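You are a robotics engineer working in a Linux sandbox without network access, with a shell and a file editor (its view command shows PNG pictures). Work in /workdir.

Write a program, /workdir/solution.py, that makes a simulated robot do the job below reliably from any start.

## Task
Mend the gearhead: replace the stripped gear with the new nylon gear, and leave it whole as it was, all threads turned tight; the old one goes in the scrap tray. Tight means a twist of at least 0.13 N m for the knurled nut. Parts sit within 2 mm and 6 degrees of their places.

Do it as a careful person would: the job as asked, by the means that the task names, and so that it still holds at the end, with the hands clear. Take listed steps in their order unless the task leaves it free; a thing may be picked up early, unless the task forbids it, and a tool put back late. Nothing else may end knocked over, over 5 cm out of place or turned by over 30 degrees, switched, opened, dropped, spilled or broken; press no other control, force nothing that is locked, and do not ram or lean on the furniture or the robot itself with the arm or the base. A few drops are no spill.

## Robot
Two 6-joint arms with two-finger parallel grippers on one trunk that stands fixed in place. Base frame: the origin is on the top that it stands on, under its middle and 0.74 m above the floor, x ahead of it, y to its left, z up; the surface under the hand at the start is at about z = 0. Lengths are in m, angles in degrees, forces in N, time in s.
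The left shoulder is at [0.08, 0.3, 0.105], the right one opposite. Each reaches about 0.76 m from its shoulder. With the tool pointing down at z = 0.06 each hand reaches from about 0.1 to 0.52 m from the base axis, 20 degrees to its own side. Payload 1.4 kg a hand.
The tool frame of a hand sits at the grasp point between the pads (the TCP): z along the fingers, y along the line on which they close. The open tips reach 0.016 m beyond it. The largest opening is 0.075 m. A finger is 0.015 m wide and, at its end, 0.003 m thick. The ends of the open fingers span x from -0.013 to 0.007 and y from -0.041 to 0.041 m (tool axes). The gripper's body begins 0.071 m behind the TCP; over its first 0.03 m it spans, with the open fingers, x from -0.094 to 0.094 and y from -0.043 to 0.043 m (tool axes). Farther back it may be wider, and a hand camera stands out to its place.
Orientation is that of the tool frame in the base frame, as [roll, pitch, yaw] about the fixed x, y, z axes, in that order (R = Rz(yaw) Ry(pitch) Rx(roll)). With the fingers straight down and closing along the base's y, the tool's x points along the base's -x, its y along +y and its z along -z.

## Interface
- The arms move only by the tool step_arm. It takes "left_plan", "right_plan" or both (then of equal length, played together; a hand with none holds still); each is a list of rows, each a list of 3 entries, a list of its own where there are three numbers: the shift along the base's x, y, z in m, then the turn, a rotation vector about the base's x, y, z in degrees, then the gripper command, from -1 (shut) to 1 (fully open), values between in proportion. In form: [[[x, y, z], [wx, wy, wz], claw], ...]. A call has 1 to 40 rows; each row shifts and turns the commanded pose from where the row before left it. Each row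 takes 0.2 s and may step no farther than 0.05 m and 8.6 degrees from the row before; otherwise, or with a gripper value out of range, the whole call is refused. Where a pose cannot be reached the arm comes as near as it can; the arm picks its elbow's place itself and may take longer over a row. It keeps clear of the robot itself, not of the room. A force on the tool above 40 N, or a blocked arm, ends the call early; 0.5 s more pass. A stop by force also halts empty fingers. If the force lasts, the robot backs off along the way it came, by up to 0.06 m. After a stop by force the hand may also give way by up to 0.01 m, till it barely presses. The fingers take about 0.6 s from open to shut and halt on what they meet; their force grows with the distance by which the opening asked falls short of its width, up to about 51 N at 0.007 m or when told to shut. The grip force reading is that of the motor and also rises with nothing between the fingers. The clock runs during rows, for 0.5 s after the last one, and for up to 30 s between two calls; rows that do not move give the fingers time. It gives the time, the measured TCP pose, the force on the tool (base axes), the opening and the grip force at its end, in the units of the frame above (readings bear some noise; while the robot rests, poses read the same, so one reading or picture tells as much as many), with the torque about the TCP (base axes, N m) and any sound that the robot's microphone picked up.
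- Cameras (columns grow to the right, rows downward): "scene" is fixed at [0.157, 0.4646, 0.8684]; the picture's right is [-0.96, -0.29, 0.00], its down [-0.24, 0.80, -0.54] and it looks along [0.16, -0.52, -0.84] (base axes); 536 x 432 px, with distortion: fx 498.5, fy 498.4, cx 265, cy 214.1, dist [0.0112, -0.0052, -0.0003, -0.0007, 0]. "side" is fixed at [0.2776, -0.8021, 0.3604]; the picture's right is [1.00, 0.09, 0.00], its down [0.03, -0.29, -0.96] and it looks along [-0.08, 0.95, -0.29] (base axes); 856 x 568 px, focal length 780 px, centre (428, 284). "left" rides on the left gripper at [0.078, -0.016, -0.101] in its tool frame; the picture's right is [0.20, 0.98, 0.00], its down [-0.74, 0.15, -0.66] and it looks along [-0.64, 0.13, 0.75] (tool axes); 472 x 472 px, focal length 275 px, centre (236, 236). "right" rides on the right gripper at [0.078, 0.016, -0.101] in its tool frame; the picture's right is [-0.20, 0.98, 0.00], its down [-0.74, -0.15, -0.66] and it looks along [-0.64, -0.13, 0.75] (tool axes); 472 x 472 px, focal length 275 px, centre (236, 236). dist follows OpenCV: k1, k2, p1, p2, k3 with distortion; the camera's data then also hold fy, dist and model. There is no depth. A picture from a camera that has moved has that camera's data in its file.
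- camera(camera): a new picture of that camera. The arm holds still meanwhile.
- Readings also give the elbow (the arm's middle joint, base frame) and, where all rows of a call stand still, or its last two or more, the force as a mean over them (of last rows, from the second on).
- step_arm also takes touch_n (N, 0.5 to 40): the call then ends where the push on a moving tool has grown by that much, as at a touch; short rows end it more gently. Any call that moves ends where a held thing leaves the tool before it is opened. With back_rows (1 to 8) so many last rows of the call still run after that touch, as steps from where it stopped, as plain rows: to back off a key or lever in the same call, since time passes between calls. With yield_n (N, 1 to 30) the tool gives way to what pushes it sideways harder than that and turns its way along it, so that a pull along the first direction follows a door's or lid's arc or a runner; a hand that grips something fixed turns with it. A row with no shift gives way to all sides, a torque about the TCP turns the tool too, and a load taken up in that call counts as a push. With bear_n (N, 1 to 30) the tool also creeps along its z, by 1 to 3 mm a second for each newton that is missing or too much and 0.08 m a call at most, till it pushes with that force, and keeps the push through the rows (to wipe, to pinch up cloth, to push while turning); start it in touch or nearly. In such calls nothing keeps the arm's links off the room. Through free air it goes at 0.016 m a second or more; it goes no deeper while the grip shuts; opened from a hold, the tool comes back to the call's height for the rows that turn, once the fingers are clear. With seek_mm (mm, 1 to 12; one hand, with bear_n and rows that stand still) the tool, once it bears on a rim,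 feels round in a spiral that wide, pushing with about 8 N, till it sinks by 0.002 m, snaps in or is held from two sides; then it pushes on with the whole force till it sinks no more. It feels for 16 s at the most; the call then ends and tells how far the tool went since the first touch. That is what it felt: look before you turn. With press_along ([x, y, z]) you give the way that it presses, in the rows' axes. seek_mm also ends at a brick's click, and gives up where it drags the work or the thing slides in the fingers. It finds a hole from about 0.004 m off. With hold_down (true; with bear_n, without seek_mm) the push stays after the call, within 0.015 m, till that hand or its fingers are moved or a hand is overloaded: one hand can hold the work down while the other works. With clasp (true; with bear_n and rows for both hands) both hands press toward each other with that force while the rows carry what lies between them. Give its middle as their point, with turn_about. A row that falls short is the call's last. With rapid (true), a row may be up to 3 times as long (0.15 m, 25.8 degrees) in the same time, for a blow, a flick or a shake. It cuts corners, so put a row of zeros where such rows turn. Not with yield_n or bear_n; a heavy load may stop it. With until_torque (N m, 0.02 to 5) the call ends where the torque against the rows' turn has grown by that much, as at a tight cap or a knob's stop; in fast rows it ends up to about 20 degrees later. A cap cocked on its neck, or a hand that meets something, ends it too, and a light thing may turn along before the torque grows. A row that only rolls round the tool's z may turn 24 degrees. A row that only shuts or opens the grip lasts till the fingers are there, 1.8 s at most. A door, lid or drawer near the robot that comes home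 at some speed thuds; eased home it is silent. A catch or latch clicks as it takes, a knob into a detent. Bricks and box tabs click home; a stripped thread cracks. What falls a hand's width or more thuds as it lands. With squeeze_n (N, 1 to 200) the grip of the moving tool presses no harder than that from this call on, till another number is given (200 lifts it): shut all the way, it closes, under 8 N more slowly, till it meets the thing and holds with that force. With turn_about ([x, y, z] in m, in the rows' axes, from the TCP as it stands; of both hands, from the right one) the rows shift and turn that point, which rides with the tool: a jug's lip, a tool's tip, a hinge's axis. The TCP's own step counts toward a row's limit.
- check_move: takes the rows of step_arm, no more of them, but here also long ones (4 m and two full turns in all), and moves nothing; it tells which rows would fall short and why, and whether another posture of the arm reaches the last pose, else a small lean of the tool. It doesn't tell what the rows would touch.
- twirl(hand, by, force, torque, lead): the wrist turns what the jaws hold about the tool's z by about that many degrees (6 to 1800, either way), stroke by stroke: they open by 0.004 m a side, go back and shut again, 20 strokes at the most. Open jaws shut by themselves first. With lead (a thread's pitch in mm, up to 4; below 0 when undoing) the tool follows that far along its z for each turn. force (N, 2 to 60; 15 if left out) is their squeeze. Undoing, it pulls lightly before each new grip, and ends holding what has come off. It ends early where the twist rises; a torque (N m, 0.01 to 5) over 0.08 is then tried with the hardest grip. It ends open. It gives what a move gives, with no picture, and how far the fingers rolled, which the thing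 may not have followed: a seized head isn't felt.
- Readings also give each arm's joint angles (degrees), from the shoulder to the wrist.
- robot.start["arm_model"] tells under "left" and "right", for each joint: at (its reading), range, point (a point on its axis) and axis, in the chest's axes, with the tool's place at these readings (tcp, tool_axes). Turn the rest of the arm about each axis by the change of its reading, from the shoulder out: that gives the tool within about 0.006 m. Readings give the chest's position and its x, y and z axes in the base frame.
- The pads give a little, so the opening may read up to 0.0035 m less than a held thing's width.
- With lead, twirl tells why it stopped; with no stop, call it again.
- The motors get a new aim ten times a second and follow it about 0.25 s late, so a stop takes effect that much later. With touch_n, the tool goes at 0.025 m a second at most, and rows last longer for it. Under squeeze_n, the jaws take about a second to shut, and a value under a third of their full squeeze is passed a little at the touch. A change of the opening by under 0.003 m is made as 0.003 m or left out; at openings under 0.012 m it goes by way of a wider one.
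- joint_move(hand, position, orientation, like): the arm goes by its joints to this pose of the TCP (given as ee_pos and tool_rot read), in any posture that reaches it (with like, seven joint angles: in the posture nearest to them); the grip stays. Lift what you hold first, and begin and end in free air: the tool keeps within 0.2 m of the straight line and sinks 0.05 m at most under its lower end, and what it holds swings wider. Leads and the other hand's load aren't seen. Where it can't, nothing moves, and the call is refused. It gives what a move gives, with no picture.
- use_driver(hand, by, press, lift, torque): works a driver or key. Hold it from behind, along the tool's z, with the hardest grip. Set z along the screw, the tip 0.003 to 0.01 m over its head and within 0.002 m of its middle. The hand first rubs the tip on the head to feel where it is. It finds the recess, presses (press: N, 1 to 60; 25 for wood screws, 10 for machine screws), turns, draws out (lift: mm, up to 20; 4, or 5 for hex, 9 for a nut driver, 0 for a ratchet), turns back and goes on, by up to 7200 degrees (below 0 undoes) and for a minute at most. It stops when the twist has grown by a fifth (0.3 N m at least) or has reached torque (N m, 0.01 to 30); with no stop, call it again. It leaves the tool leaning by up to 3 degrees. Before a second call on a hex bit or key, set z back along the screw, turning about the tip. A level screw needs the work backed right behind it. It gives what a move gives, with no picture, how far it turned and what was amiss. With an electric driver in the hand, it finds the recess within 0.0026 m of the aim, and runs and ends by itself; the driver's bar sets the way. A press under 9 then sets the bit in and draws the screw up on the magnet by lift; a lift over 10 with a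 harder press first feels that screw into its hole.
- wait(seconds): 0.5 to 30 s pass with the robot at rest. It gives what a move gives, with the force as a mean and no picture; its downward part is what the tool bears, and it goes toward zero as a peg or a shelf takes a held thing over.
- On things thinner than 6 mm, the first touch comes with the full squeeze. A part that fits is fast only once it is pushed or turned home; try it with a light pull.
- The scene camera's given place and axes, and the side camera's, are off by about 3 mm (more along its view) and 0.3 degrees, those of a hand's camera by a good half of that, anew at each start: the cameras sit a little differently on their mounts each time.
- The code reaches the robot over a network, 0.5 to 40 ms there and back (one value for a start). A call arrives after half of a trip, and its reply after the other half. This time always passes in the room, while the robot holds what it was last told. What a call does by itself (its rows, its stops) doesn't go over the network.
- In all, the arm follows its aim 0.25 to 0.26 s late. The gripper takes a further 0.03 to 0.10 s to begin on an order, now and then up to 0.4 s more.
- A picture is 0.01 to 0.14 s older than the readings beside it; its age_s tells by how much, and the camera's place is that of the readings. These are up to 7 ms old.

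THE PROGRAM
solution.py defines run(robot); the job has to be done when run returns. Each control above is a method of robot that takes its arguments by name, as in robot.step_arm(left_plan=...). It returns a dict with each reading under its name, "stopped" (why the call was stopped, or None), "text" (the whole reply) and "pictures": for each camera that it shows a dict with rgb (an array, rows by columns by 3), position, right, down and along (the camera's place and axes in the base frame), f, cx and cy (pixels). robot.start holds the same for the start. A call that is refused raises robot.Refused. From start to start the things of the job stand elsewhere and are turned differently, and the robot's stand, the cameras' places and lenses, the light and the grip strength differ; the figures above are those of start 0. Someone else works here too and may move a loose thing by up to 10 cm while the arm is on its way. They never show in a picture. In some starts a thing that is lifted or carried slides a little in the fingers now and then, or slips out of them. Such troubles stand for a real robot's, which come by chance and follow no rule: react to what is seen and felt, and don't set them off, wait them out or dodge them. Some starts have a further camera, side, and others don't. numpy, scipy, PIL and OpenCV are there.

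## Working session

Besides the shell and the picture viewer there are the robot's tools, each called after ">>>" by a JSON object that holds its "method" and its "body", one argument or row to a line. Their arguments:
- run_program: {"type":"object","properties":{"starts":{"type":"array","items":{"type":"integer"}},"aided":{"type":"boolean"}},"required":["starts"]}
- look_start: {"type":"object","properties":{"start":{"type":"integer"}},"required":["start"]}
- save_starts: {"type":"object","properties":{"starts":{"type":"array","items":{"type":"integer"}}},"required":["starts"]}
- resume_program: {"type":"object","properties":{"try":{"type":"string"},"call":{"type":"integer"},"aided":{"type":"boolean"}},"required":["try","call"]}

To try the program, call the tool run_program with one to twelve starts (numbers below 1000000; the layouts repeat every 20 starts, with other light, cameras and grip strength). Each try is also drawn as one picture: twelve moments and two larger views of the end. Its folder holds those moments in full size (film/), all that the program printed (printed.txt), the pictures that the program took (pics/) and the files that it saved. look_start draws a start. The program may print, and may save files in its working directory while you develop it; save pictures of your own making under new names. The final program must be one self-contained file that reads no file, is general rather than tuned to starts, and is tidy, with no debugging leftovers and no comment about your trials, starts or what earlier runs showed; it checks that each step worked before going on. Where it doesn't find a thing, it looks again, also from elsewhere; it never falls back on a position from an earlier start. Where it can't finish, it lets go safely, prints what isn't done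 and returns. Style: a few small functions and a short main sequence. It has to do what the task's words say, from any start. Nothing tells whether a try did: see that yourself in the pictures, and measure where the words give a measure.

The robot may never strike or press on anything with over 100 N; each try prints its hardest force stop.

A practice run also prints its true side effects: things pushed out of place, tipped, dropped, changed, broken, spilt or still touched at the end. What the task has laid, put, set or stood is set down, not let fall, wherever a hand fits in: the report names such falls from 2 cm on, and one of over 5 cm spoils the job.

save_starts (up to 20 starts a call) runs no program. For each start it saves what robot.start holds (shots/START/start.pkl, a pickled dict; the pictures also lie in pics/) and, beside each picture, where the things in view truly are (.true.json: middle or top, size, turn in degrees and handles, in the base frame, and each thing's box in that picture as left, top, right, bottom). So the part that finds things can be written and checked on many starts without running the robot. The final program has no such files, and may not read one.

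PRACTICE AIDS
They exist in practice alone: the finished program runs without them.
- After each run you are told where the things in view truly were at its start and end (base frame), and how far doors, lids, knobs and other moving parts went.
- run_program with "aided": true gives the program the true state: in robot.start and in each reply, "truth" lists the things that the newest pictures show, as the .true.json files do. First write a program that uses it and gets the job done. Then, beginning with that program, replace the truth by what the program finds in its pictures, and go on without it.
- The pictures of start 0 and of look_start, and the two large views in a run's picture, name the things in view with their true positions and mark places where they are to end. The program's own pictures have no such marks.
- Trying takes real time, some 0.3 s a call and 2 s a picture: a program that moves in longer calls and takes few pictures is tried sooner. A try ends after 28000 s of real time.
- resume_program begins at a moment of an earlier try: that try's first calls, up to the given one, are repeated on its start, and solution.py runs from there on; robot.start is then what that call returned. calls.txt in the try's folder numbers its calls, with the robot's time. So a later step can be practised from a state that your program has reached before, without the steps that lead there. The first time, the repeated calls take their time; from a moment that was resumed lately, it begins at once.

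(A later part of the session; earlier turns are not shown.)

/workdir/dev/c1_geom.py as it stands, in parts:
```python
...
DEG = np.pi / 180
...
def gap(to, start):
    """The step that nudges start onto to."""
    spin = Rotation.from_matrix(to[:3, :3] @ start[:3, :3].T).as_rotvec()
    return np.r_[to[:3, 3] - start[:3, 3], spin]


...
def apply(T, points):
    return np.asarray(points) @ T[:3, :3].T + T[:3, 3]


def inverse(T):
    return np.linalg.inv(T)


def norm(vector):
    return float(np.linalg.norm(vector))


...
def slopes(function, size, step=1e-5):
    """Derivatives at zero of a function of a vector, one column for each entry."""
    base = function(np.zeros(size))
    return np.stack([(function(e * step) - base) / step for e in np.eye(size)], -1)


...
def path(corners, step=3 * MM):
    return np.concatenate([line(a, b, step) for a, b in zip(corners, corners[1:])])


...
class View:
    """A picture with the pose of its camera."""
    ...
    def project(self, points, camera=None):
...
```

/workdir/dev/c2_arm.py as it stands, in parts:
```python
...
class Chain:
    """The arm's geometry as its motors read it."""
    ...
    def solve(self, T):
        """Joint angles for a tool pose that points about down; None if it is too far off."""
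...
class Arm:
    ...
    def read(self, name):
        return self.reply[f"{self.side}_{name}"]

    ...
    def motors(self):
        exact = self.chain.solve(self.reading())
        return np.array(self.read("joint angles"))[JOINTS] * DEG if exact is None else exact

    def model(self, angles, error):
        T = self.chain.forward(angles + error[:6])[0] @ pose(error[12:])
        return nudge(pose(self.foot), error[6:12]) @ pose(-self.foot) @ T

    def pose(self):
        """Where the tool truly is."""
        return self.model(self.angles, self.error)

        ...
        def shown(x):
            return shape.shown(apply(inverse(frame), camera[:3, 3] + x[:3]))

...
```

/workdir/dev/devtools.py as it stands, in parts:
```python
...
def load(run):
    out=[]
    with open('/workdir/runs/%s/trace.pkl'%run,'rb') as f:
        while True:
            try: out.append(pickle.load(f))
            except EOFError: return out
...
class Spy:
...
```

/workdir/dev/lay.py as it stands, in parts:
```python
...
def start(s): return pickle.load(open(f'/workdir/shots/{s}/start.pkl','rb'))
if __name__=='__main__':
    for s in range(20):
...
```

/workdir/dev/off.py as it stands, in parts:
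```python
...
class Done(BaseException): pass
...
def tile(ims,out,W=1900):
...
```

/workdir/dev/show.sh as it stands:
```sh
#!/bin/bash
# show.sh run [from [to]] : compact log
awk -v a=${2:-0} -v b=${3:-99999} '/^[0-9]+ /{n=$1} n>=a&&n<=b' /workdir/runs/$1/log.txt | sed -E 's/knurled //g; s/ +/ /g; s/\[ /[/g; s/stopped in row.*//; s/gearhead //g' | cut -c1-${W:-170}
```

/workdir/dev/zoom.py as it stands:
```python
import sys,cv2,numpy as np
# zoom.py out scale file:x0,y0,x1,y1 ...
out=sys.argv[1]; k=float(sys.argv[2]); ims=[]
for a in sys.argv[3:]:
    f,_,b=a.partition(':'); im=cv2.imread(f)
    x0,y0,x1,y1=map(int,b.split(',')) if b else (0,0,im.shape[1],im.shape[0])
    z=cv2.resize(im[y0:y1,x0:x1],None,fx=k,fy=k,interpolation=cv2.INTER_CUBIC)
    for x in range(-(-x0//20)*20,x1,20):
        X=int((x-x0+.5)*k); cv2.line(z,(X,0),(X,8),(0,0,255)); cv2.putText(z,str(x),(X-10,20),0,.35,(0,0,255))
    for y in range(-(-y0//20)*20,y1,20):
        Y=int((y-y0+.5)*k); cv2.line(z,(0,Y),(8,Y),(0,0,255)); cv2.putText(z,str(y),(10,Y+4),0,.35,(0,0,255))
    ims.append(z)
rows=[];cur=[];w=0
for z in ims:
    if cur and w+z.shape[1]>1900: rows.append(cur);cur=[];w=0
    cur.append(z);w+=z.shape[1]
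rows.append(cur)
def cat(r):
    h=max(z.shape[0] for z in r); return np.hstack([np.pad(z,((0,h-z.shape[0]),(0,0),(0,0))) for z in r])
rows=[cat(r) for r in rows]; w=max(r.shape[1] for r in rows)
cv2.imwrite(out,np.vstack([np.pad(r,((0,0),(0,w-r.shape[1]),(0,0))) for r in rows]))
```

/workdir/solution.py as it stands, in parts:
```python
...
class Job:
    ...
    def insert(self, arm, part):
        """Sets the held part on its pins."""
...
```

```bash
cd /workdir; W=190 dev/show.sh 013_start26 0 12;  W=190 dev/show.sh 013_start26 232 300 | grep -vE "# (turn|pull|at)"
```

```text
1 step r n5 d[-137.6 -33.1 3.7] w[-0.5 -1.6 -8.5] g75.0 -> t2/3 [261.2 -327.1 126.2] F [2.5, 0.7, 1.0] Mz 0.0 o75.1 gf0 
2 step l n5 d[-137. 33.7 10. ] w[0.4 -1.3 8.4] g75.0 -> t3/5 [261.1 330.4 127.7] F [1.6, -0.6, 1.1] Mz 0.01 o75.1 gf0 
3 camera scene
4 camera side
5 camera right
 # mount share 0.99 n 138 [3.7 0.5 -1.2 -0.2 0. 0.2]
6 camera left
 # mount share 0.99 n 138 [-0.5 -1.3 -0.8 0.2 -0.1 -0. ]
 # share 0.96 n 420 [-1.6 1.8 0. -0. -0. -84.8] 0.8778324
===== take off nut
7 step r n5 d[-54.2 137.5 0. ] w[0.1 -0.1 44.9] g75.0 -> t6/15 [203.7 -192.9 126.1] F [-0.8, -1.3, -1.3] Mz 0.06 o75.1 gf0 
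8 camera right
 # locate share 0.97 n 343 [4. -2.8 -0.1 -23. -25.1 -7.3]
 # at [-14.25 -64.74 127.12]
9 step r n7 d[-7.5 4.8 -2.3] w[2.2 1. 80.4] g75.0 -> t9/20 [199.7 -186. 123.4] F [0.8, -0.2, -1.0] Mz -0.05 o75.1 gf0 
10 camera right
 # locate share 0.92 n 360 [-0.4 -0.8 -0.1 -2.9 1.9 -1.3]
 # at [-17.7 -58.41 125.5 ]
11 step r n10 d[0.4 1.6 2.4] w[-2.8 3.2 -159.9] g75.0 -> t11/26 [199.1 -185.1 125.1] F [-1.1, -0.5, 0.6] Mz 0.01 o75.1 gf0 
12 camera right
 # locate share 0.98 n 301 [-0.4 0.2 -0.2 -0.7 -0.5 0.9]
 # at [-18.96 -57.34 124.92]
232 camera scene
 truth: brass gear [220, -101, 31] t0 y-90
 # hunt scrap tray 0.37923497
233 camera side
 # hunt scrap tray 0.382351
234 step r n8 d[3.2 174.4 -0.7] w[1.1 -1.7 112.3] g75.0 -> t380/944 [260.3 -151.4 124.8] F [1.5, 1.4, -0.8] Mz -0.02 o75.1 gf0 
235 camera right
 # locate share 0.87 n 305 [-0.2 -0. 0.1 -0.2 0.2 -2.7]
 # hunt scrap tray 0.19504784
236 step r n9 d[-0.7 -0.2 2.1] w[-2.2 3.6 -137.3] g75.0 -> t383/948 [260.5 -148.7 125.3] F [-0.7, 0.1, -0.4] Mz 0.01 o75.1 gf0 
237 camera right
 # locate share 0.86 n 242 [0. -0.5 0. -0.1 -0.4 2. ]
 # hunt scrap tray 0
238 step r n6 d[-2.6 -173.8 -1.6] w[0.2 -1.8 25.1] g75.0 -> t384/952 [256.7 -327. 123.7] F [0.9, 1.1, -0.5] Mz -0.07 o75.1 gf0 
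239 step l n10 d[-73.5 -377.7 0. ] w[-0.2 -0.2 -78.5] g75.0 -> t387/956 [192.8 -47.3 126.9] F [2.0, -4.2, 1.1] Mz 0.04 o75.1 gf0 
240 camera left
 # locate share 0.85 n 300 [-3.8 -7.6 -5.1 -9.8 -24.4 33.1]
 # hunt scrap tray 0.046257745
241 step l n10 d[73.5 379. 3.2] w[-0.1 2.1 76.6] g75.0 -> t390/963 [259.6 334.1 129.6] F [0.0, 0.5, -1.9] Mz -0.03 o75.1 gf0 
242 step r n10 d[-118.1 265.1 0.6] w[2. -1.5 147.2] g75.0 -> t393/967 [138.1 -61.1 122.4] F [-0.7, -2.2, -1.0] Mz -0.04 o75.1 gf0 
243 camera right
 # locate share 0.83 n 133 [-0.4 0.6 0.1 0.9 -0.2 4.3]
 # hunt scrap tray 0.61540985
244 step r n9 d[0.2 -0.7 2.1] w[-3.9 2.2 -137.7] g75.0 -> t396/972 [139.6 -58.6 125.9] F [1.4, 1.4, 1.2] Mz 0.05 o75.1 gf0 
245 camera right
 # locate share 0.70 n 218 [0.3 0. 0. -2. -0. -3.6]
 # hunt scrap tray 0.09251549
246 step r n7 d[220.7 -22.4 -3.3] w[1.4 -1.6 33.9] g75.0 -> t398/976 [357.2 -82.2 127.8] F [-4.1, -1.1, -0.1] Mz -0.08 o74.8 gf0 
247 camera right
 # locate share 1.00 n 19 [0.4 -0.3 -0.2 0.6 -0.9 -0.2]
 # hunt scrap tray 0
248 step r n7 d[-177.9 135.9 1.7] w[0.1 -0.1 35. ] g75.0 -> t400/982 [182.1 52.7 124.2] F [0.6, 0.1, 0.1] Mz 0.03 o75.1 gf0 
249 camera right
 # locate share 0.58 n 55 [-1.1 1.4 -0.5 5.4 -2.3 -1.7]
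 # hunt scrap tray 0.40337068
250 step r n10 d[125.3 -347.7 -2.5] w[0.9 -1.5 -1.3] g75.0 -> t402/987 [307.5 -295.4 121.6] F [1.8, 1.2, 0.7] Mz -0.03 o75.1 gf0 
251 camera right
 # locate share 0.74 n 199 [0.2 -0. -0.1 0.5 -1.5 -3.6]
 # hunt scrap tray 0
252 step r n9 d[-1.2 0.6 2.3] w[-0.1 3.9 -137.2] g75.0 -> t405/992 [307.5 -292.8 125.4] F [0.3, 0.3, -0.7] Mz 0.02 o75.1 gf0 
253 camera right
 # locate share 1.00 n 32 [-0.1 0.1 -0. -0. -0. 0.8]
 # hunt scrap tray 0
254 step r n5 d[-49.6 -30.7 -0.9] w[-0.1 -1.9 60.2] g75.0 -> t406/996 [257.6 -322.6 126. ] F [1.8, -0.1, 1.5] Mz -0.03 o75.1 gf0 
255 step l n8 d[-116.4 -258.7 0.7] w[1.4 0.4 -9.8] g75.0 -> t408/999 [140.4 70.3 131.7] F [-2.0, 1.5, -1.4] Mz -0.06 o75.1 gf0 
256 camera left
 # locate share 0.79 n 130 [1.8 -0.5 1.9 -2.1 0.3 0. ]
 # hunt scrap tray 0.4174664
257 step l n9 d[0.8 -0.9 -3. ] w[-2.8 1. -137.5] g75.0 -> t411/1004 [144.8 70.5 125.5] F [0.4, -2.9, 1.3] Mz 0.06 o75.1 gf0 
258 camera left
 # locate share 0.79 n 275 [-0.3 -0.2 -0.1 -2.1 -1.2 1.3]
 # hunt scrap tray 0
259 step l n8 d[214.9 20.6 1.9] w[2. -0.3 103.7] g75.0 -> t413/1009 [358.4 90. 127.6] F [-3.9, 2.0, -0.5] Mz -0.08 o75.1 gf0 
260 camera left
 # locate share 1.00 n 24 [-0.6 -2.8 1.4 -3.9 3.7 -0.2]
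 # hunt scrap tray 0
261 step l n8 d[-103.7 237.2 -1.7] w[-0.2 0.3 43.5] g75.0 -> t415/1013 [253.8 330.7 125.2] F [2.1, -0.3, 0.9] Mz 0.01 o75.1 gf0 
262 step r n6 d[170.5 28.8 -1.4] w[0. -0. 8.5] g75.0 -> t417/1016 [425.4 -292.8 127.4] F [-5.3, -0.3, -2.4] Mz 0.02 o75.1 gf0 
263 camera right
 # locate share 0.00 n 0 [0. 0. 0. 0. 0. 0.]
 # hunt scrap tray 0
264 step r n6 d[-170.5 -28.8 1.4] w[-0. 0. -8.5] g75.0 -> t419/1019 [254.9 -323.6 125.3] F [1.8, 0.1, 0.6] Mz -0.02 o75.1 gf0 
265 step l n6 d[3.1 -169.1 0.9] w[1.5 0.9 25.2] g75.0 -> t421/1022 [255.5 159.3 128.9] F [-1.2, 1.0, -1.6] Mz -0.06 o75.1 gf0 
266 camera left
 # locate share 0.00 n 0 [0. 0. 0. 0. 0. 0.]
 # hunt scrap tray 0.45814243
267 step l n9 d[2.8 0.5 -1.4] w[-3.4 -0.7 -137.5] g75.0 -> t423/1027 [260.8 160.9 125.6] F [-1.7, 0.3, -0.6] Mz 0.04 o75.1 gf0 
268 camera left
 # locate share 0.90 n 160 [0.6 -1. 0.4 -6.7 7.6 -2.7]
 # hunt scrap tray 0.45060816
269 step l n8 d[-6.4 171.3 0.4] w[2.8 -0.6 112.4] g75.0 -> t425/1031 [253.9 331.8 127. ] F [-0.1, 0.1, 0.2] Mz -0.03 o75.1 gf0 
270 step r n5 d[6.1 -114.4 -1.3] w[-0.5 -1.7 42.3] g75.0 -> t427/1034 [260.6 -433.7 122.8] F [-0.4, 0.4, -0.2] Mz -0.04 o75.1 gf0 
271 camera right
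 # locate share 0.65 n 32 [-0. -0.1 -0. 0.1 -0.3 -0.8]
 # hunt scrap tray 0
272 step r n9 d[-0.2 0.7 2.3] w[1. 2.8 -137.5] g75.0 -> t429/1039 [262.2 -437.4 124.8] F [2.0, -2.2, 1.4] Mz 0.05 o75.1 gf0 
273 camera right
 # locate share 0.00 n 0 [0. 0. 0. 0. 0. 0.]
 # hunt scrap tray 0
274 step r n6 d[97.9 -70.9 -2.2] w[-0.7 -1.4 68.7] g75.0 -> t431/1044 [363.1 -509.5 124. ] F [-3.4, 2.4, -2.0] Mz -0.03 o75.1 gf0 
275 camera right
 # locate share 0.00 n 0 [0. 0. 0. 0. 0. 0.]
 # hunt scrap tray 0
276 step r n7 d[-103.8 184.6 1.2] w[0.2 0. 26.5] g75.0 -> t433/1047 [258.2 -325.8 126.9] F [2.7, -0.3, 0.3] Mz 0.0 o75.1 gf0 
277 step l n6 d[49.2 -30.7 -0.3] w[1.1 0.3 60.2] g75.0 -> t435/1050 [302.7 302.8 127.1] F [2.4, 0.8, 1.6] Mz -0.03 o75.1 gf0 
278 camera left
 # locate share 0.00 n 0 [0. 0. 0. 0. 0. 0.]
 # hunt scrap tray 0
279 step l n9 d[1.7 1.8 -0.6] w[-2.5 -0.3 -137.5] g75.0 -> t437/1054 [305.2 301.9 125.1] F [2.1, 0.0, 1.1] Mz 0.06 o75.1 gf0 
280 camera left
 # locate share 1.00 n 1 [0. -0. 0. 0.1 -0.1 0. ]
 # hunt scrap tray 0.29243323
281 step l n6 d[119.4 -0. 1.2] w[1.4 -0. 68.7] g75.0 -> t439/1058 [425.9 299.8 125.2] F [-3.6, 0.6, -1.9] Mz -0.01 o75.1 gf0 
282 camera left
 # locate share 0.00 n 0 [0. 0. 0. 0. 0. 0.]
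 # hunt scrap tray 0
283 step l n8 d[-164.4 138.2 0.8] w[1.2 0. 103.7] g75.0 -> t442/1062 [261.7 441.4 126.6] F [1.4, 2.8, 1.1] Mz 0.0 o75.1 gf0 
284 camera left
 # locate share 0.00 n 0 [0. 0. 0. 0. 0. 0.]
 # hunt scrap tray 0
285 step l n9 d[0.3 2.5 -0.6] w[-2.1 -0.5 -137.5] g75.0 -> t444/1067 [262. 443.4 126.8] F [-1.1, 0.0, -0.8] Mz 0.03 o75.1 gf0 
286 camera left
 # locate share 0.00 n 0 [0. 0. 0. 0. 0. 0.]
 # hunt scrap tray 0
287 step l n6 d[97.9 68.5 1.8] w[1. 0.2 68.7] g75.0 -> t446/1071 [358.8 509.7 129.8] F [-4.4, -3.1, -1.3] Mz -0.02 o75.1 gf0 
288 camera left
 # locate share 0.00 n 0 [0. 0. 0. 0. 0. 0.]
 # hunt scrap tray 0
TROUBLE the scrap tray is not to be found
```

```bash
cd /workdir; cat dev/fits.py; python3 dev/fits.py 013_start35 0.66 137 139 142 149 156 174; cp pics/z1.png pics/z2.png; ls runs/013_start26/pics | tr '\n' ' ' | cut -c1-1500
```

```text
import sys,glob,cv2; sys.path.insert(0,'/workdir/dev')
import off
# fits.py run scale names...
run,k=sys.argv[1],float(sys.argv[2])
off.tile([cv2.resize(cv2.imread(f),None,fx=k,fy=k,interpolation=cv2.INTER_AREA) for n in sys.argv[3:] for f in sorted(glob.glob('/workdir/runs/%s/fits/%s*'%(run,n)))],'/workdir/pics/z1.png')
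000_left.json 000_left.png 000_right.json 000_right.png 000_scene.json 000_scene.png 000_side.json 000_side.png 003_scene.json 003_scene.png 004_side.json 004_side.png 005_right.json 005_right.png 006_left.json 006_left.png 008_right.json 008_right.png 011_right.json 011_right.png 013_right.json 013_right.png 015_right.json 015_right.png 018_right.json 018_right.png 054_right.json 054_right.png 068_right.json 068_right.png 070_right.json 070_right.png 104_right.json 104_right.png 117_right.json 117_right.png 119_right.json 119_right.png 150_right.json 150_right.png 162_right.json 162_right.png 164_right.json 164_right.png 195_right.json 195_right.png 207_right.json 207_right.png 209_right.json 209_right.png 218_right.json 218_right.png 229_right.json 229_right.png 231_right.json 231_right.png 240_right.json 240_right.png 251_right.json 251_right.png 253_right.json 253_right.png 260_right.json 260_right.png 270_scene.json 270_scene.png 271_side.json 271_side.png 273_right.json 273_right.png 275_right.json 275_right.png 278_left.json 278_left.png 281_right.json 281_right.png 283_right.json 283_right.png 286_right.json 286_right.png 288_right.json 288_right.png 290_right.json 290_right.png 292_right.json 292_right.png 295_left.json 295_left.png 297_left.json 297_left.png 299_left.json 299_left.png 302_right.json 302_right.png 306_left.json 306_left.png 308_left.json 308_left.png 311_right.json 311_right.png 313_right.json 313_right.png 315_right.json 315_right.png 318_left.json 
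```

View /workdir/pics/z2.png

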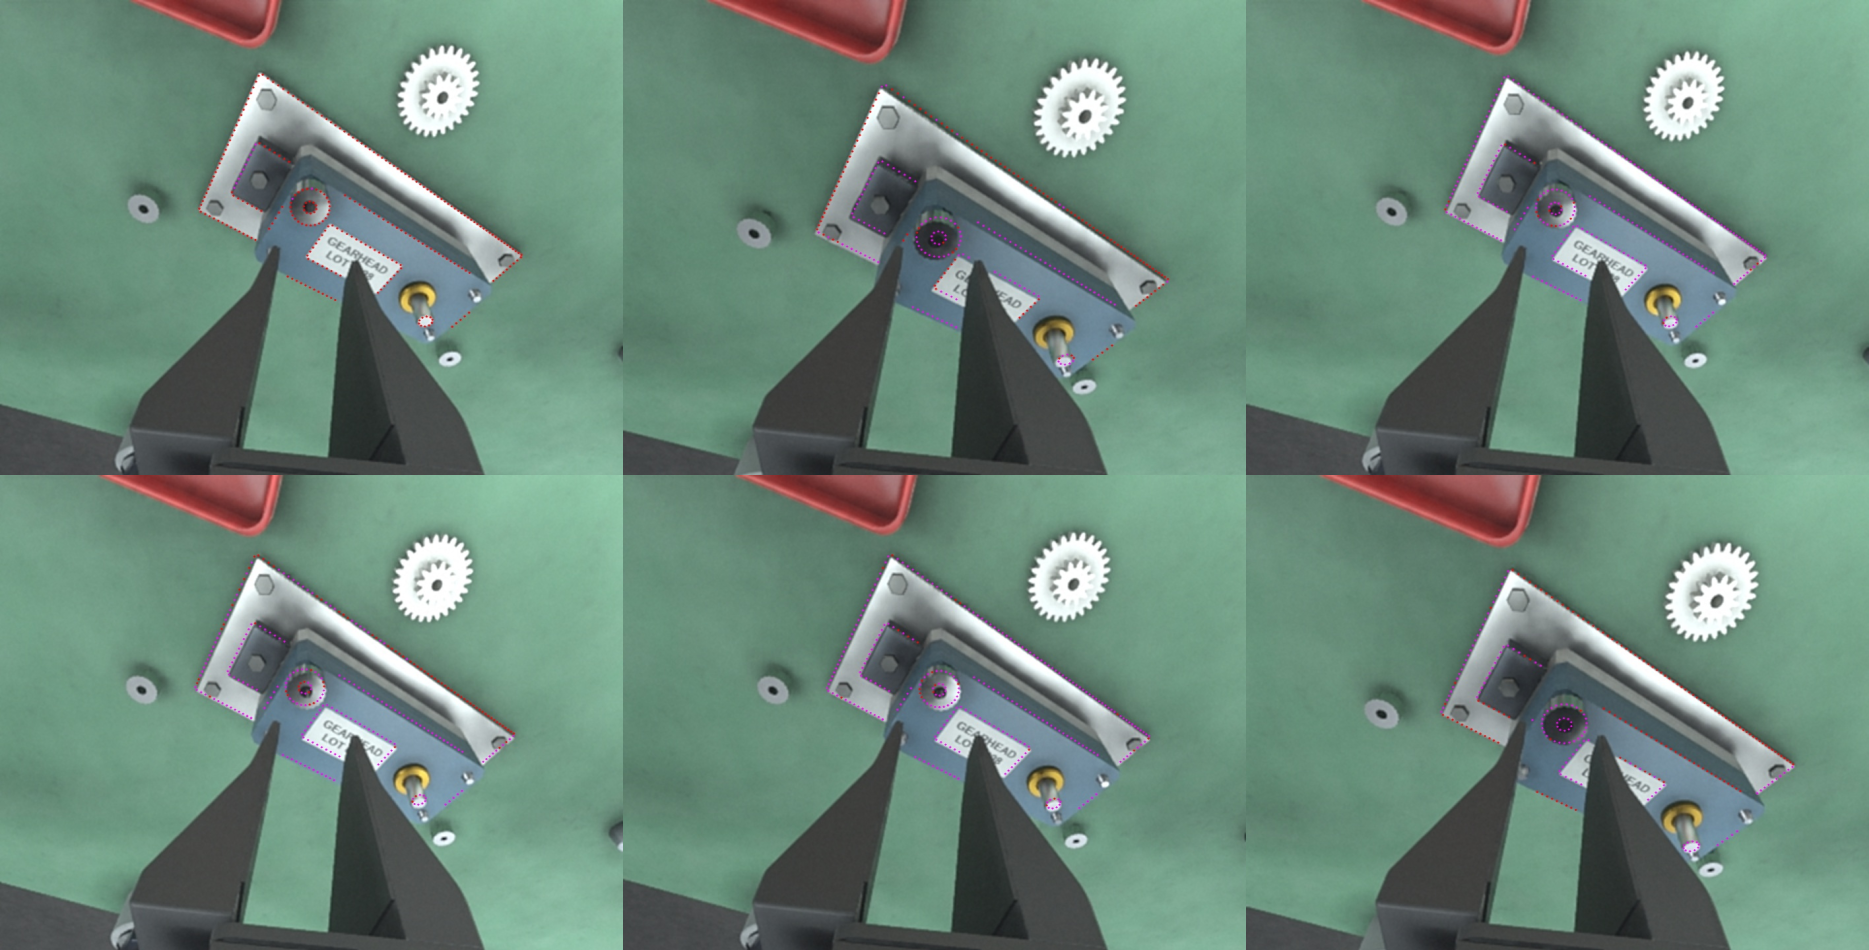

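```bash
cd /workdir; cat > dev/t3.py <<'E'
"""free camera fits for all looks of a run; dumps data for the study of the play"""
import sys,pickle; sys.path.insert(0,'/workdir/dev')
import numpy as np,off,devtools
def study(run):
    tr=devtools.load(run); ns={}; out=[]; hist={'left':[],'right':[]}
    import os; os.makedirs('/tmp/off',exist_ok=True); os.chdir('/tmp/off')
    exec(compile(open('/workdir/runs/%s/solution.py'%run).read(),'sol','exec'),ns)
    A=ns['Arm']; ol=A.locate; op=A.play
    def play(s,rows,**k):
        aims=[]; a=s.aim
        for st,j in rows: a=ns['nudge'](a,st); aims.append(a)
        try: return op(s,rows,**k)
        finally: hist[s.side].append(dict(call=devtools.CNT[0],motors=s.motors(),aims=[s.chain.solve(a) for a in aims],load=s.load and s.load.name))
    def loc(s,view,frame,shape):
        cam=s.pose()@s.mount; P=ns['apply'](frame,shape.pairs)
        draw=lambda x:view.project(P,ns['nudge'](cam,x)); shown=lambda x:shape.shown(ns['apply'](ns['inverse'](frame),cam[:3,3]+x[:3]))
        before=s.error.copy(); r=ol(s,view,frame,shape); cam=s.pose()@s.mount
        fit=max((ns['Fit'](view,draw,shown,ns['doubt'](3,1),sp) for sp in((3,2,1.5,1.5,1.5),(7,5,3,2,1.5,1.5))),key=lambda f:f.count)
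        out.append(dict(call=devtools.CNT[0],side=s.side,cam=ns['nudge'](cam,fit.x),cov=fit.spread,share=fit.share,n=fit.count,motors=s.motors(),angles=s.angles,error=s.error.copy(),before=before,mount=s.mount,ok=r,load=s.load and s.load.name,k=len(hist[s.side]),frame=frame))
        return r
    A.locate=loc; A.play=play
    class R:
        start=tr[0][2]
        class Refused(Exception): pass
        def __getattr__(s,n): raise off.Done()
    ns['Spy']=lambda r,rep=None:devtools.Spy(r,(run,len(tr))); ns['checkpoint']=lambda *a:None; ns['print']=lambda *a:None
    devtools.CNT[0]=0
    try: ns['run'](R())
    except off.Done: pass
    pickle.dump((out,hist,{k:v for k,v in tr[0][2].items() if k!='pictures'}),open('/workdir/dev/data_%s.pkl'%run,'wb'))
for run in sys.argv[1:]: study(run)
E
time python3 dev/t3.py 013_start35 013_start24 013_start20 013_start26
cat > dev/t4.py <<'E'
import sys,pickle; sys.path.insert(0,'/workdir/dev')
import numpy as np
exec(open('/workdir/dev/c1_geom.py').read()+open('/workdir/dev/c2_arm.py').read())
np.set_printoptions(precision=2,suppress=True,linewidth=200)
run,side=sys.argv[1:3]
out,hist,st=pickle.load(open('/workdir/dev/data_%s.pkl'%run,'rb'))
a=object.__new__(Arm); a.chain=Chain(st,side); a.foot=a.chain.points[0]
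V=[o for o in out if o['side']==side and o['n']>120 and o['share']>.7]
e=V[-1]['error']
for o in V[int(sys.argv[3]) if len(sys.argv)>3 else 0:]:
    f=lambda d:gap(a.model(o['motors']+d,e)@o['mount'],o['cam'])
    J=slopes(f,6); W=np.linalg.inv(o['cov']); C=np.linalg.inv(J.T@W@J+np.eye(6)/(.5*DEG)**2); d=-C@J.T@W@f(np.zeros(6))
    print(o['call'],'%.2f'%o['share'],o['n'],'err',d/DEG,'sd',np.sqrt(np.diag(C))/DEG,'play',(o['angles']-o['motors'])/DEG,o['load'] or '',int(o['ok']))
E
python3 dev/t4.py 013_start35 left
```

```text
92 0.92 278 err [-0.46  0.17 -0.06 -0.53  0.17 -0.15] sd [0.12 0.22 0.29 0.22 0.17 0.17] play [-0.11  0.    0.   -0.12  0.1  -0.05]  1
94 0.96 279 err [-0.15  0.04  0.05 -0.03  0.09 -0.33] sd [0.12 0.19 0.25 0.21 0.17 0.21] play [ 0.11  0.    0.    0.12  0.1  -0.05]  1
96 0.95 353 err [-0.48  0.24 -0.12 -0.02 -0.04  0.17] sd [0.11 0.18 0.24 0.2  0.15 0.14] play [-0.11  0.    0.   -0.07  0.1   0.05]  1
98 0.95 325 err [-0.34  0.2  -0.11 -0.04  0.03  0.05] sd [0.11 0.15 0.22 0.19 0.14 0.14] play [-0.11  0.    0.    0.12 -0.08  0.05]  1
100 0.94 317 err [-0.15  0.23 -0.12  0.03  0.16 -0.14] sd [0.1  0.13 0.19 0.18 0.14 0.12] play [0.02 0.   0.   0.12 0.1  0.05]  1
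126 0.96 217 err [-0.26  0.06  0.05 -0.26  0.15  0.21] sd [0.18 0.24 0.28 0.26 0.21 0.27] play [-0.11  0.    0.   -0.12  0.1   0.05] nut 1
137 0.95 272 err [-0.03 -0.05  0.01 -0.11  0.22  0.09] sd [0.13 0.17 0.25 0.21 0.17 0.16] play [-0.11  0.    0.   -0.12  0.1   0.05]  1
139 0.94 255 err [-0.07  0.06  0.   -0.2   0.14 -0.15] sd [0.11 0.15 0.22 0.2  0.16 0.14] play [ 0.11  0.    0.    0.12 -0.02  0.05]  0
142 0.96 275 err [-0.24  0.05  0.04 -0.1   0.22 -0.16] sd [0.13 0.17 0.25 0.21 0.18 0.16] play [-0.1   0.    0.   -0.12  0.   -0.05]  0
144 0.94 268 err [-0.03  0.11 -0.04 -0.04  0.12 -0.04] sd [0.13 0.16 0.25 0.2  0.17 0.16] play [ 0.11  0.    0.    0.12 -0.01  0.05]  0
146 0.95 253 err [-0.1   0.08 -0.06  0.17  0.18 -0.14] sd [0.11 0.15 0.23 0.2  0.17 0.14] play [ 0.11  0.    0.    0.12  0.   -0.05]  0
149 0.95 272 err [-0.26  0.04  0.03 -0.08  0.24 -0.1 ] sd [0.13 0.17 0.26 0.21 0.17 0.16] play [-0.08  0.    0.   -0.12 -0.01 -0.05]  0
151 0.95 269 err [-0.09  0.05  0.08 -0.21  0.22 -0.03] sd [0.12 0.16 0.25 0.2  0.17 0.15] play [ 0.11  0.    0.   -0.01  0.1   0.05]  0
153 0.94 252 err [-0.31  0.13  0.04  0.1   0.09 -0.2 ] sd [0.11 0.15 0.23 0.2  0.16 0.14] play [-0.11  0.    0.    0.12 -0.1  -0.05]  0
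156 0.94 267 err [-0.1   0.04  0.01 -0.08  0.15 -0.08] sd [0.13 0.17 0.26 0.21 0.17 0.16] play [ 0.11  0.    0.   -0.12 -0.03  0.05]  0
158 0.95 270 err [-0.07  0.03 -0.03 -0.07  0.14 -0.05] sd [0.13 0.17 0.26 0.21 0.18 0.16] play [ 0.11  0.    0.   -0.12 -0.06  0.05]  0
160 0.95 256 err [-0.12 -0.03 -0.11  0.16  0.18 -0.14] sd [0.11 0.15 0.23 0.2  0.17 0.14] play [ 0.07  0.    0.    0.12 -0.03  0.01]  0
163 0.95 269 err [-0.19  0.01  0.03 -0.09  0.17 -0.11] sd [0.13 0.17 0.26 0.21 0.18 0.16] play [ 0.02  0.    0.   -0.12 -0.03  0.05]  0
165 0.96 271 err [-0.21  0.06  0.03 -0.05  0.15 -0.11] sd [0.13 0.17 0.25 0.21 0.17 0.15] play [-0.01  0.    0.    0.07 -0.07  0.02]  0
167 0.93 250 err [-0.4  -0.01  0.05 -0.03  0.1  -0.17] sd [0.11 0.15 0.23 0.2  0.17 0.15] play [-0.11  0.    0.    0.12 -0.1  -0.05]  0
170 0.95 268 err [-0.24  0.02  0.07 -0.11  0.21 -0.1 ] sd [0.13 0.17 0.25 0.21 0.17 0.16] play [ 0.05  0.    0.   -0.12  0.06  0.01]  0
172 0.95 267 err [-0.24  0.04  0.04 -0.04  0.18 -0.12] sd [0.13 0.17 0.26 0.21 0.18 0.16] play [ 0.03  0.    0.   -0.12 -0.01 -0.01]  0
174 0.94 251 err [-0.12  0.04  0.05  0.06  0.15 -0.12] sd [0.11 0.15 0.23 0.2  0.17 0.14] play [0.11 0.   0.   0.12 0.03 0.04]  0
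real	1m0.046s
user	0m58.481s
sys	0m3.097s
```

```bash
cd /workdir; cat > dev/t5.py <<'E'
import sys,pickle,glob; sys.path.insert(0,'/workdir/dev')
import numpy as np
exec(open('/workdir/dev/c1_geom.py').read()+open('/workdir/dev/c2_arm.py').read())
np.set_printoptions(precision=2,suppress=True,linewidth=200)
D=[pickle.load(open(f,'rb')) for f in sorted(glob.glob('/workdir/dev/data_*.pkl'))]
def sim(play,floor,attr,base=np.array([0.08, 0.06, 0.06, 0.12, 0.12, 0.2]),c0=.3,verbose=False):
    play=np.array(play)*DEG; res=[]
    for out,hist,st in D:
        for side in('left','right'):
            a=object.__new__(Arm); a.chain=Chain(st,side); a.foot=a.chain.points[0]
            e=np.zeros(15); S=np.diag(np.repeat([0.015, 0.035, 0.014, 0.01, 0.0005], 3) ** 2); k=0; ang=hist[side][0]['motors']; last=ang; n=0
            for o in out:
                if o['side']!=side or o['n']<60 or o['share']<.6: continue
                for h in hist[side][k:o['k']]: ang=np.clip(ang,h['motors']-play,h['motors']+play)
                k=o['k']; tr=np.minimum(np.abs(ang-last)/(10*DEG),1)
                S=S+np.diag(np.r_[((c0+tr)*base*DEG)**2+(np.array(floor)*DEG)**2,np.zeros(9)])
                for it in range(3 if n<3 else 1):
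                    if it==0: e0=e.copy(); T0=a.model(ang,e)
                    f=lambda d:gap(a.model(ang,e+d)@o['mount'],o['cam'])
                    H=slopes(f,15); K=S@H.T@np.linalg.inv(H@S@H.T+o['cov']); e=e0+K@(-f(np.zeros(15))+H@(e-e0))
                S=S-K@H@S
                # where the camera says the point under the TCP is, against the prediction
                p=T0[:3,3]-[0,0,.025]; cam0=T0@o['mount']; loc=apply(inverse(cam0),p); q=apply(o['cam'],loc); eye=o['cam'][:3,3]; q=eye+(q-eye)*(p[2]-eye[2])/(q[2]-eye[2])
                if n>4: res.append((norm((q-p)[:2])*1000,tr[:5].max()<.9 and tr[5]<.3,norm(gap(a.model(ang,e),T0)[:2])*1000))
                d=(e-e0)[:6]; new=np.clip(ang+attr*d,o['motors']-play,o['motors']+play); e[:6]-=new-ang; ang=new; last=ang; n+=1
    r=np.array(res); s=r[r[:,1]>0]; b=r[r[:,1]==0]
    return 'small n%d rms %.2f p90 %.2f max %.2f (post %.2f)| big rms %.2f'%(len(s),np.sqrt((s[:,0]**2).mean()),np.percentile(s[:,0],90),s[:,0].max(),np.sqrt((s[:,2]**2).mean()),np.sqrt((b[:,0]**2).mean()))
P=[.11,0,0,.12,.1,.05]
if __name__=='__main__':
  for nm,a in dict(now=(P,[0]*6,0),floor=(P,np.array(P)*.7,0),attr=(P,np.array(P)*.7,.7),attr1=(P,np.array(P)*.7,1),noplay=([0]*6,np.array(P),0),p2=([.13,0,0,.13,.12,.1],np.array(P)*.7,.7),p3=([.09,0,0,.1,.08,.05],np.array(P)*.7,.7),p4=([.11,0,0,.12,.05,.05],np.array(P)*.7,.7),p5=([.11,0,.03,.12,.1,.05],np.array(P)*.7,.7),p6=([.11,0,0,.07,.1,.05],np.array(P)*.7,.7)).items(): print(nm,sim(*a))
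E
time python3 dev/t5.py
```

```text
now small n65 rms 0.90 p90 1.35 max 2.27 (post 0.70)| big rms 1.25
floor small n65 rms 0.91 p90 1.38 max 2.30 (post 0.79)| big rms 1.22
attr small n65 rms 0.70 p90 1.05 max 1.78 (post 0.57)| big rms 1.14
attr1 small n64 rms 0.72 p90 1.09 max 1.73 (post 0.60)| big rms 1.16
noplay small n64 rms 1.07 p90 1.73 max 2.22 (post 0.93)| big rms 1.21
p2 small n65 rms 0.68 p90 0.90 max 1.73 (post 0.56)| big rms 1.18
p3 small n64 rms 0.74 p90 1.15 max 1.85 (post 0.61)| big rms 1.10
p4 small n65 rms 0.70 p90 1.09 max 1.77 (post 0.56)| big rms 1.10
p5 small n65 rms 0.72 p90 1.06 max 1.96 (post 0.56)| big rms 1.16
p6 small n64 rms 0.67 p90 0.93 max 1.84 (post 0.54)| big rms 1.11
real	0m10.624s
user	0m10.738s
sys	0m0.036s
```

```bash
cd /workdir; cat > dev/t6.py <<'E'
src=open('/workdir/dev/t5.py').read().split("if __name__")[0]
src=src.replace("def sim(play,floor,attr,","def sim(play,floor,attr,flex=np.zeros(6),mid=False,")
src=src.replace("for h in hist[side][k:o['k']]: ang=np.clip(ang,h['motors']-play,h['motors']+play)","""for h in hist[side][k:o['k']]:
                    lag=(h['aims'][-1]-h['motors']) if h['aims'][-1] is not None else np.zeros(6)
                    if mid:
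                        for q in h['aims'][:-1]:
                            if q is not None: ang=np.clip(ang,q-lag-play-.4*DEG,q-lag+play+.4*DEG)
                    ang=np.clip(ang,h['motors']-play,h['motors']+play)
                    e[:6]+=np.array(flex)*(lag-lag0); lag0=lag""").replace("last=ang; n=0","last=ang; n=0; lag0=np.zeros(6)")
exec(src)
P=np.array([.125,0,0,.09,.08,.06]); F=np.array([.11,0,0,.12,.1,.05])*.7
print('base',sim(P,F,.7)); print('mid',sim(P,F,.7,mid=True))
for j in range(6):
    for c in(-.15,.15): print('flex',j,c,sim(P,F,.7,np.eye(6)[j]*c))
for j in range(6):
    for c in(-.035,.035):
        if P[j]+c>=0: print('play',j,c,sim(P+np.eye(6)[j]*c,F,.7))
for k in(.5,1.5,2): print('floor',k,sim(P,F*k,.7))
for c0 in(.1,.6): print('c0',c0,sim(P,F,.7,c0=c0))
for k in(.5,2): print('base',k,sim(P,F,.7,base=np.array([0.08, 0.06, 0.06, 0.12, 0.12, 0.2])*k))
E
time python3 dev/t6.py
```

```text
base small n64 rms 0.64 p90 0.93 max 1.73 (post 0.51)| big rms 1.11
mid small n64 rms 0.65 p90 0.91 max 1.68 (post 0.52)| big rms 1.03
flex 0 -0.15 small n64 rms 0.63 p90 0.89 max 1.70 (post 0.51)| big rms 1.14
flex 0 0.15 small n64 rms 0.71 p90 1.08 max 1.94 (post 0.58)| big rms 1.13
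flex 1 -0.15 small n64 rms 0.65 p90 0.89 max 1.76 (post 0.52)| big rms 1.12
flex 1 0.15 small n64 rms 0.71 p90 1.12 max 1.90 (post 0.52)| big rms 1.19
flex 2 -0.15 small n64 rms 0.73 p90 1.12 max 1.78 (post 0.60)| big rms 1.32
flex 2 0.15 small n64 rms 0.79 p90 1.09 max 2.06 (post 0.58)| big rms 1.22
flex 3 -0.15 small n64 rms 0.73 p90 1.04 max 1.71 (post 0.59)| big rms 1.12
flex 3 0.15 small n64 rms 0.71 p90 1.18 max 1.94 (post 0.59)| big rms 1.19
flex 4 -0.15 small n64 rms 0.64 p90 0.95 max 1.75 (post 0.52)| big rms 1.10
flex 4 0.15 small n64 rms 0.66 p90 0.99 max 1.75 (post 0.53)| big rms 1.13
flex 5 -0.15 small n64 rms 0.64 p90 0.95 max 1.76 (post 0.51)| big rms 1.12
flex 5 0.15 small n64 rms 0.64 p90 0.90 max 1.71 (post 0.52)| big rms 1.11
play 0 -0.035 small n64 rms 0.74 p90 1.11 max 1.84 (post 0.60)| big rms 1.10
play 0 0.035 small n64 rms 0.63 p90 0.88 max 1.71 (post 0.51)| big rms 1.16
play 1 0.035 small n64 rms 0.66 p90 0.89 max 1.98 (post 0.52)| big rms 1.11
play 2 0.035 small n64 rms 0.68 p90 0.96 max 2.10 (post 0.51)| big rms 1.15
play 3 -0.035 small n64 rms 0.63 p90 0.90 max 1.87 (post 0.51)| big rms 1.11
play 3 0.035 small n65 rms 0.67 p90 0.97 max 1.74 (post 0.54)| big rms 1.14
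play 4 -0.035 small n64 rms 0.65 p90 0.97 max 1.70 (post 0.52)| big rms 1.08
play 4 0.035 small n64 rms 0.65 p90 0.90 max 1.77 (post 0.53)| big rms 1.14
play 5 -0.035 small n64 rms 0.64 p90 0.90 max 1.72 (post 0.51)| big rms 1.11
play 5 0.035 small n64 rms 0.65 p90 0.95 max 1.75 (post 0.52)| big rms 1.11
floor 0.5 small n64 rms 0.64 p90 0.90 max 1.78 (post 0.49)| big rms 1.12
floor 1.5 small n64 rms 0.64 p90 0.90 max 1.70 (post 0.52)| big rms 1.11
floor 2 small n64 rms 0.64 p90 0.89 max 1.68 (post 0.52)| big rms 1.11
c0 0.1 small n64 rms 0.63 p90 0.89 max 1.72 (post 0.51)| big rms 1.11
c0 0.6 small n64 rms 0.64 p90 0.93 max 1.72 (post 0.52)| big rms 1.12
base 0.5 small n64 rms 0.63 p90 0.83 max 1.82 (post 0.51)| big rms 1.12
base 2 small n64 rms 0.64 p90 0.96 max 1.72 (post 0.51)| big rms 1.14
real	0m32.191s
user	0m32.131s
sys	0m0.088s
```

```bash
cd /workdir; python3 - <<'E'
import sys; sys.path.insert(0,'dev')
import off,cv2,glob
R='runs/013_start26/pics/'
fs=['000_scene','003_scene','270_scene','271_side','281_right','306_left','308_left','318_left']
off.tile([cv2.imread(R+f+'.png') for f in fs],'pics/z2.png',2200)
E
grep -n "leaflet" runs/013_start26/*.txt | head -3 | cut -c1-200; python3 - <<'E'
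import sys; sys.path.insert(0,'/workdir/dev')
import devtools
last=None
for i,(n,kw,r) in enumerate(devtools.load('013_start26')):
    for t in r.get('truth',[]):
        if 'leaflet' in t['name'] and (t['centre'],t['yaw'])!=last: last=(t['centre'],t['yaw']); print(i,n,last)
E
```

```text
0 start ([0.467, -0.133, 0.133], -74.0)
246 step_arm ([0.476, -0.131, 0.133], -75.0)
259 step_arm ([0.495, -0.117, 0.133], -80.0)
```

View /workdir/pics/z2.png

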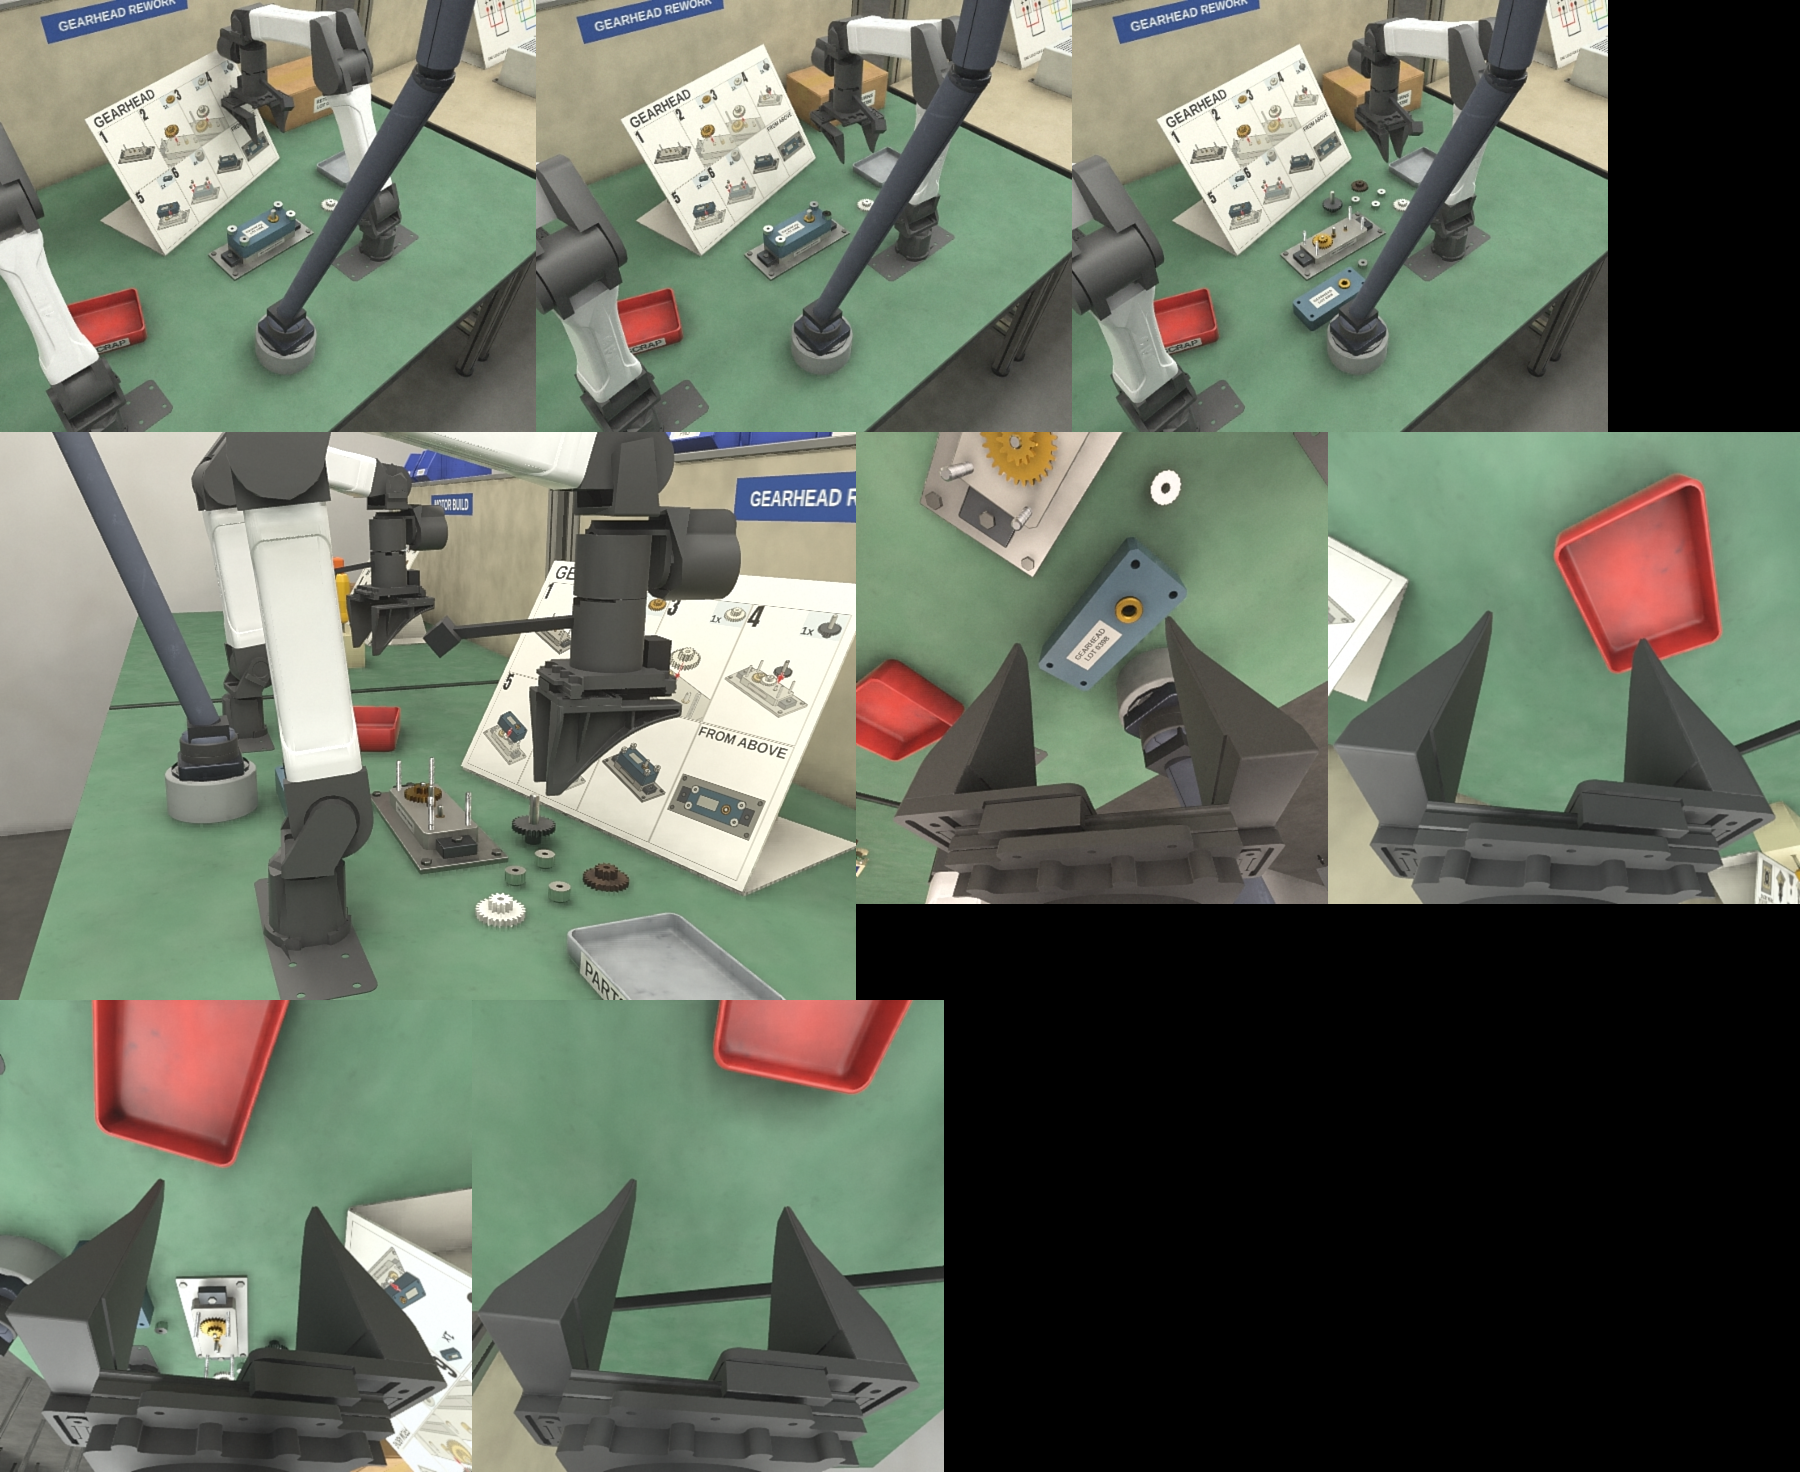

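```bash
cd /workdir; python3 - <<'E'
import sys; sys.path.insert(0,'dev')
import devtools,numpy as np
exec(open('dev/c1_geom.py').read())
tr=devtools.load('013_start26'); v=View(tr[3][2]['pictures']['scene'])
def at(u,w,z):
    d=v.pose[:3,:3]@np.r_[(np.array([u,w])-v.centre)/v.focal,1]; return v.pose[:3,3]+d*(z-v.pose[2,3])/d[2]
print('bl',at(165,253,0),'tl',at(87,120,.265),'tr',at(229,45,.265),'br',at(280,163,0),'flap',at(100,217,0))
E
python3 dev/zoom.py pics/z2.png 3 runs/013_start26/pics/271_side.png:400,20,856,480 runs/013_start26/pics/003_scene.png:60,20,400,300
```

```text
bl [0.331 0.035 0.   ] tl [0.463 0.079 0.265] tr [ 0.581 -0.327  0.265] br [ 0.426 -0.358  0.   ] flap [0.52  0.087 0.   ]
```

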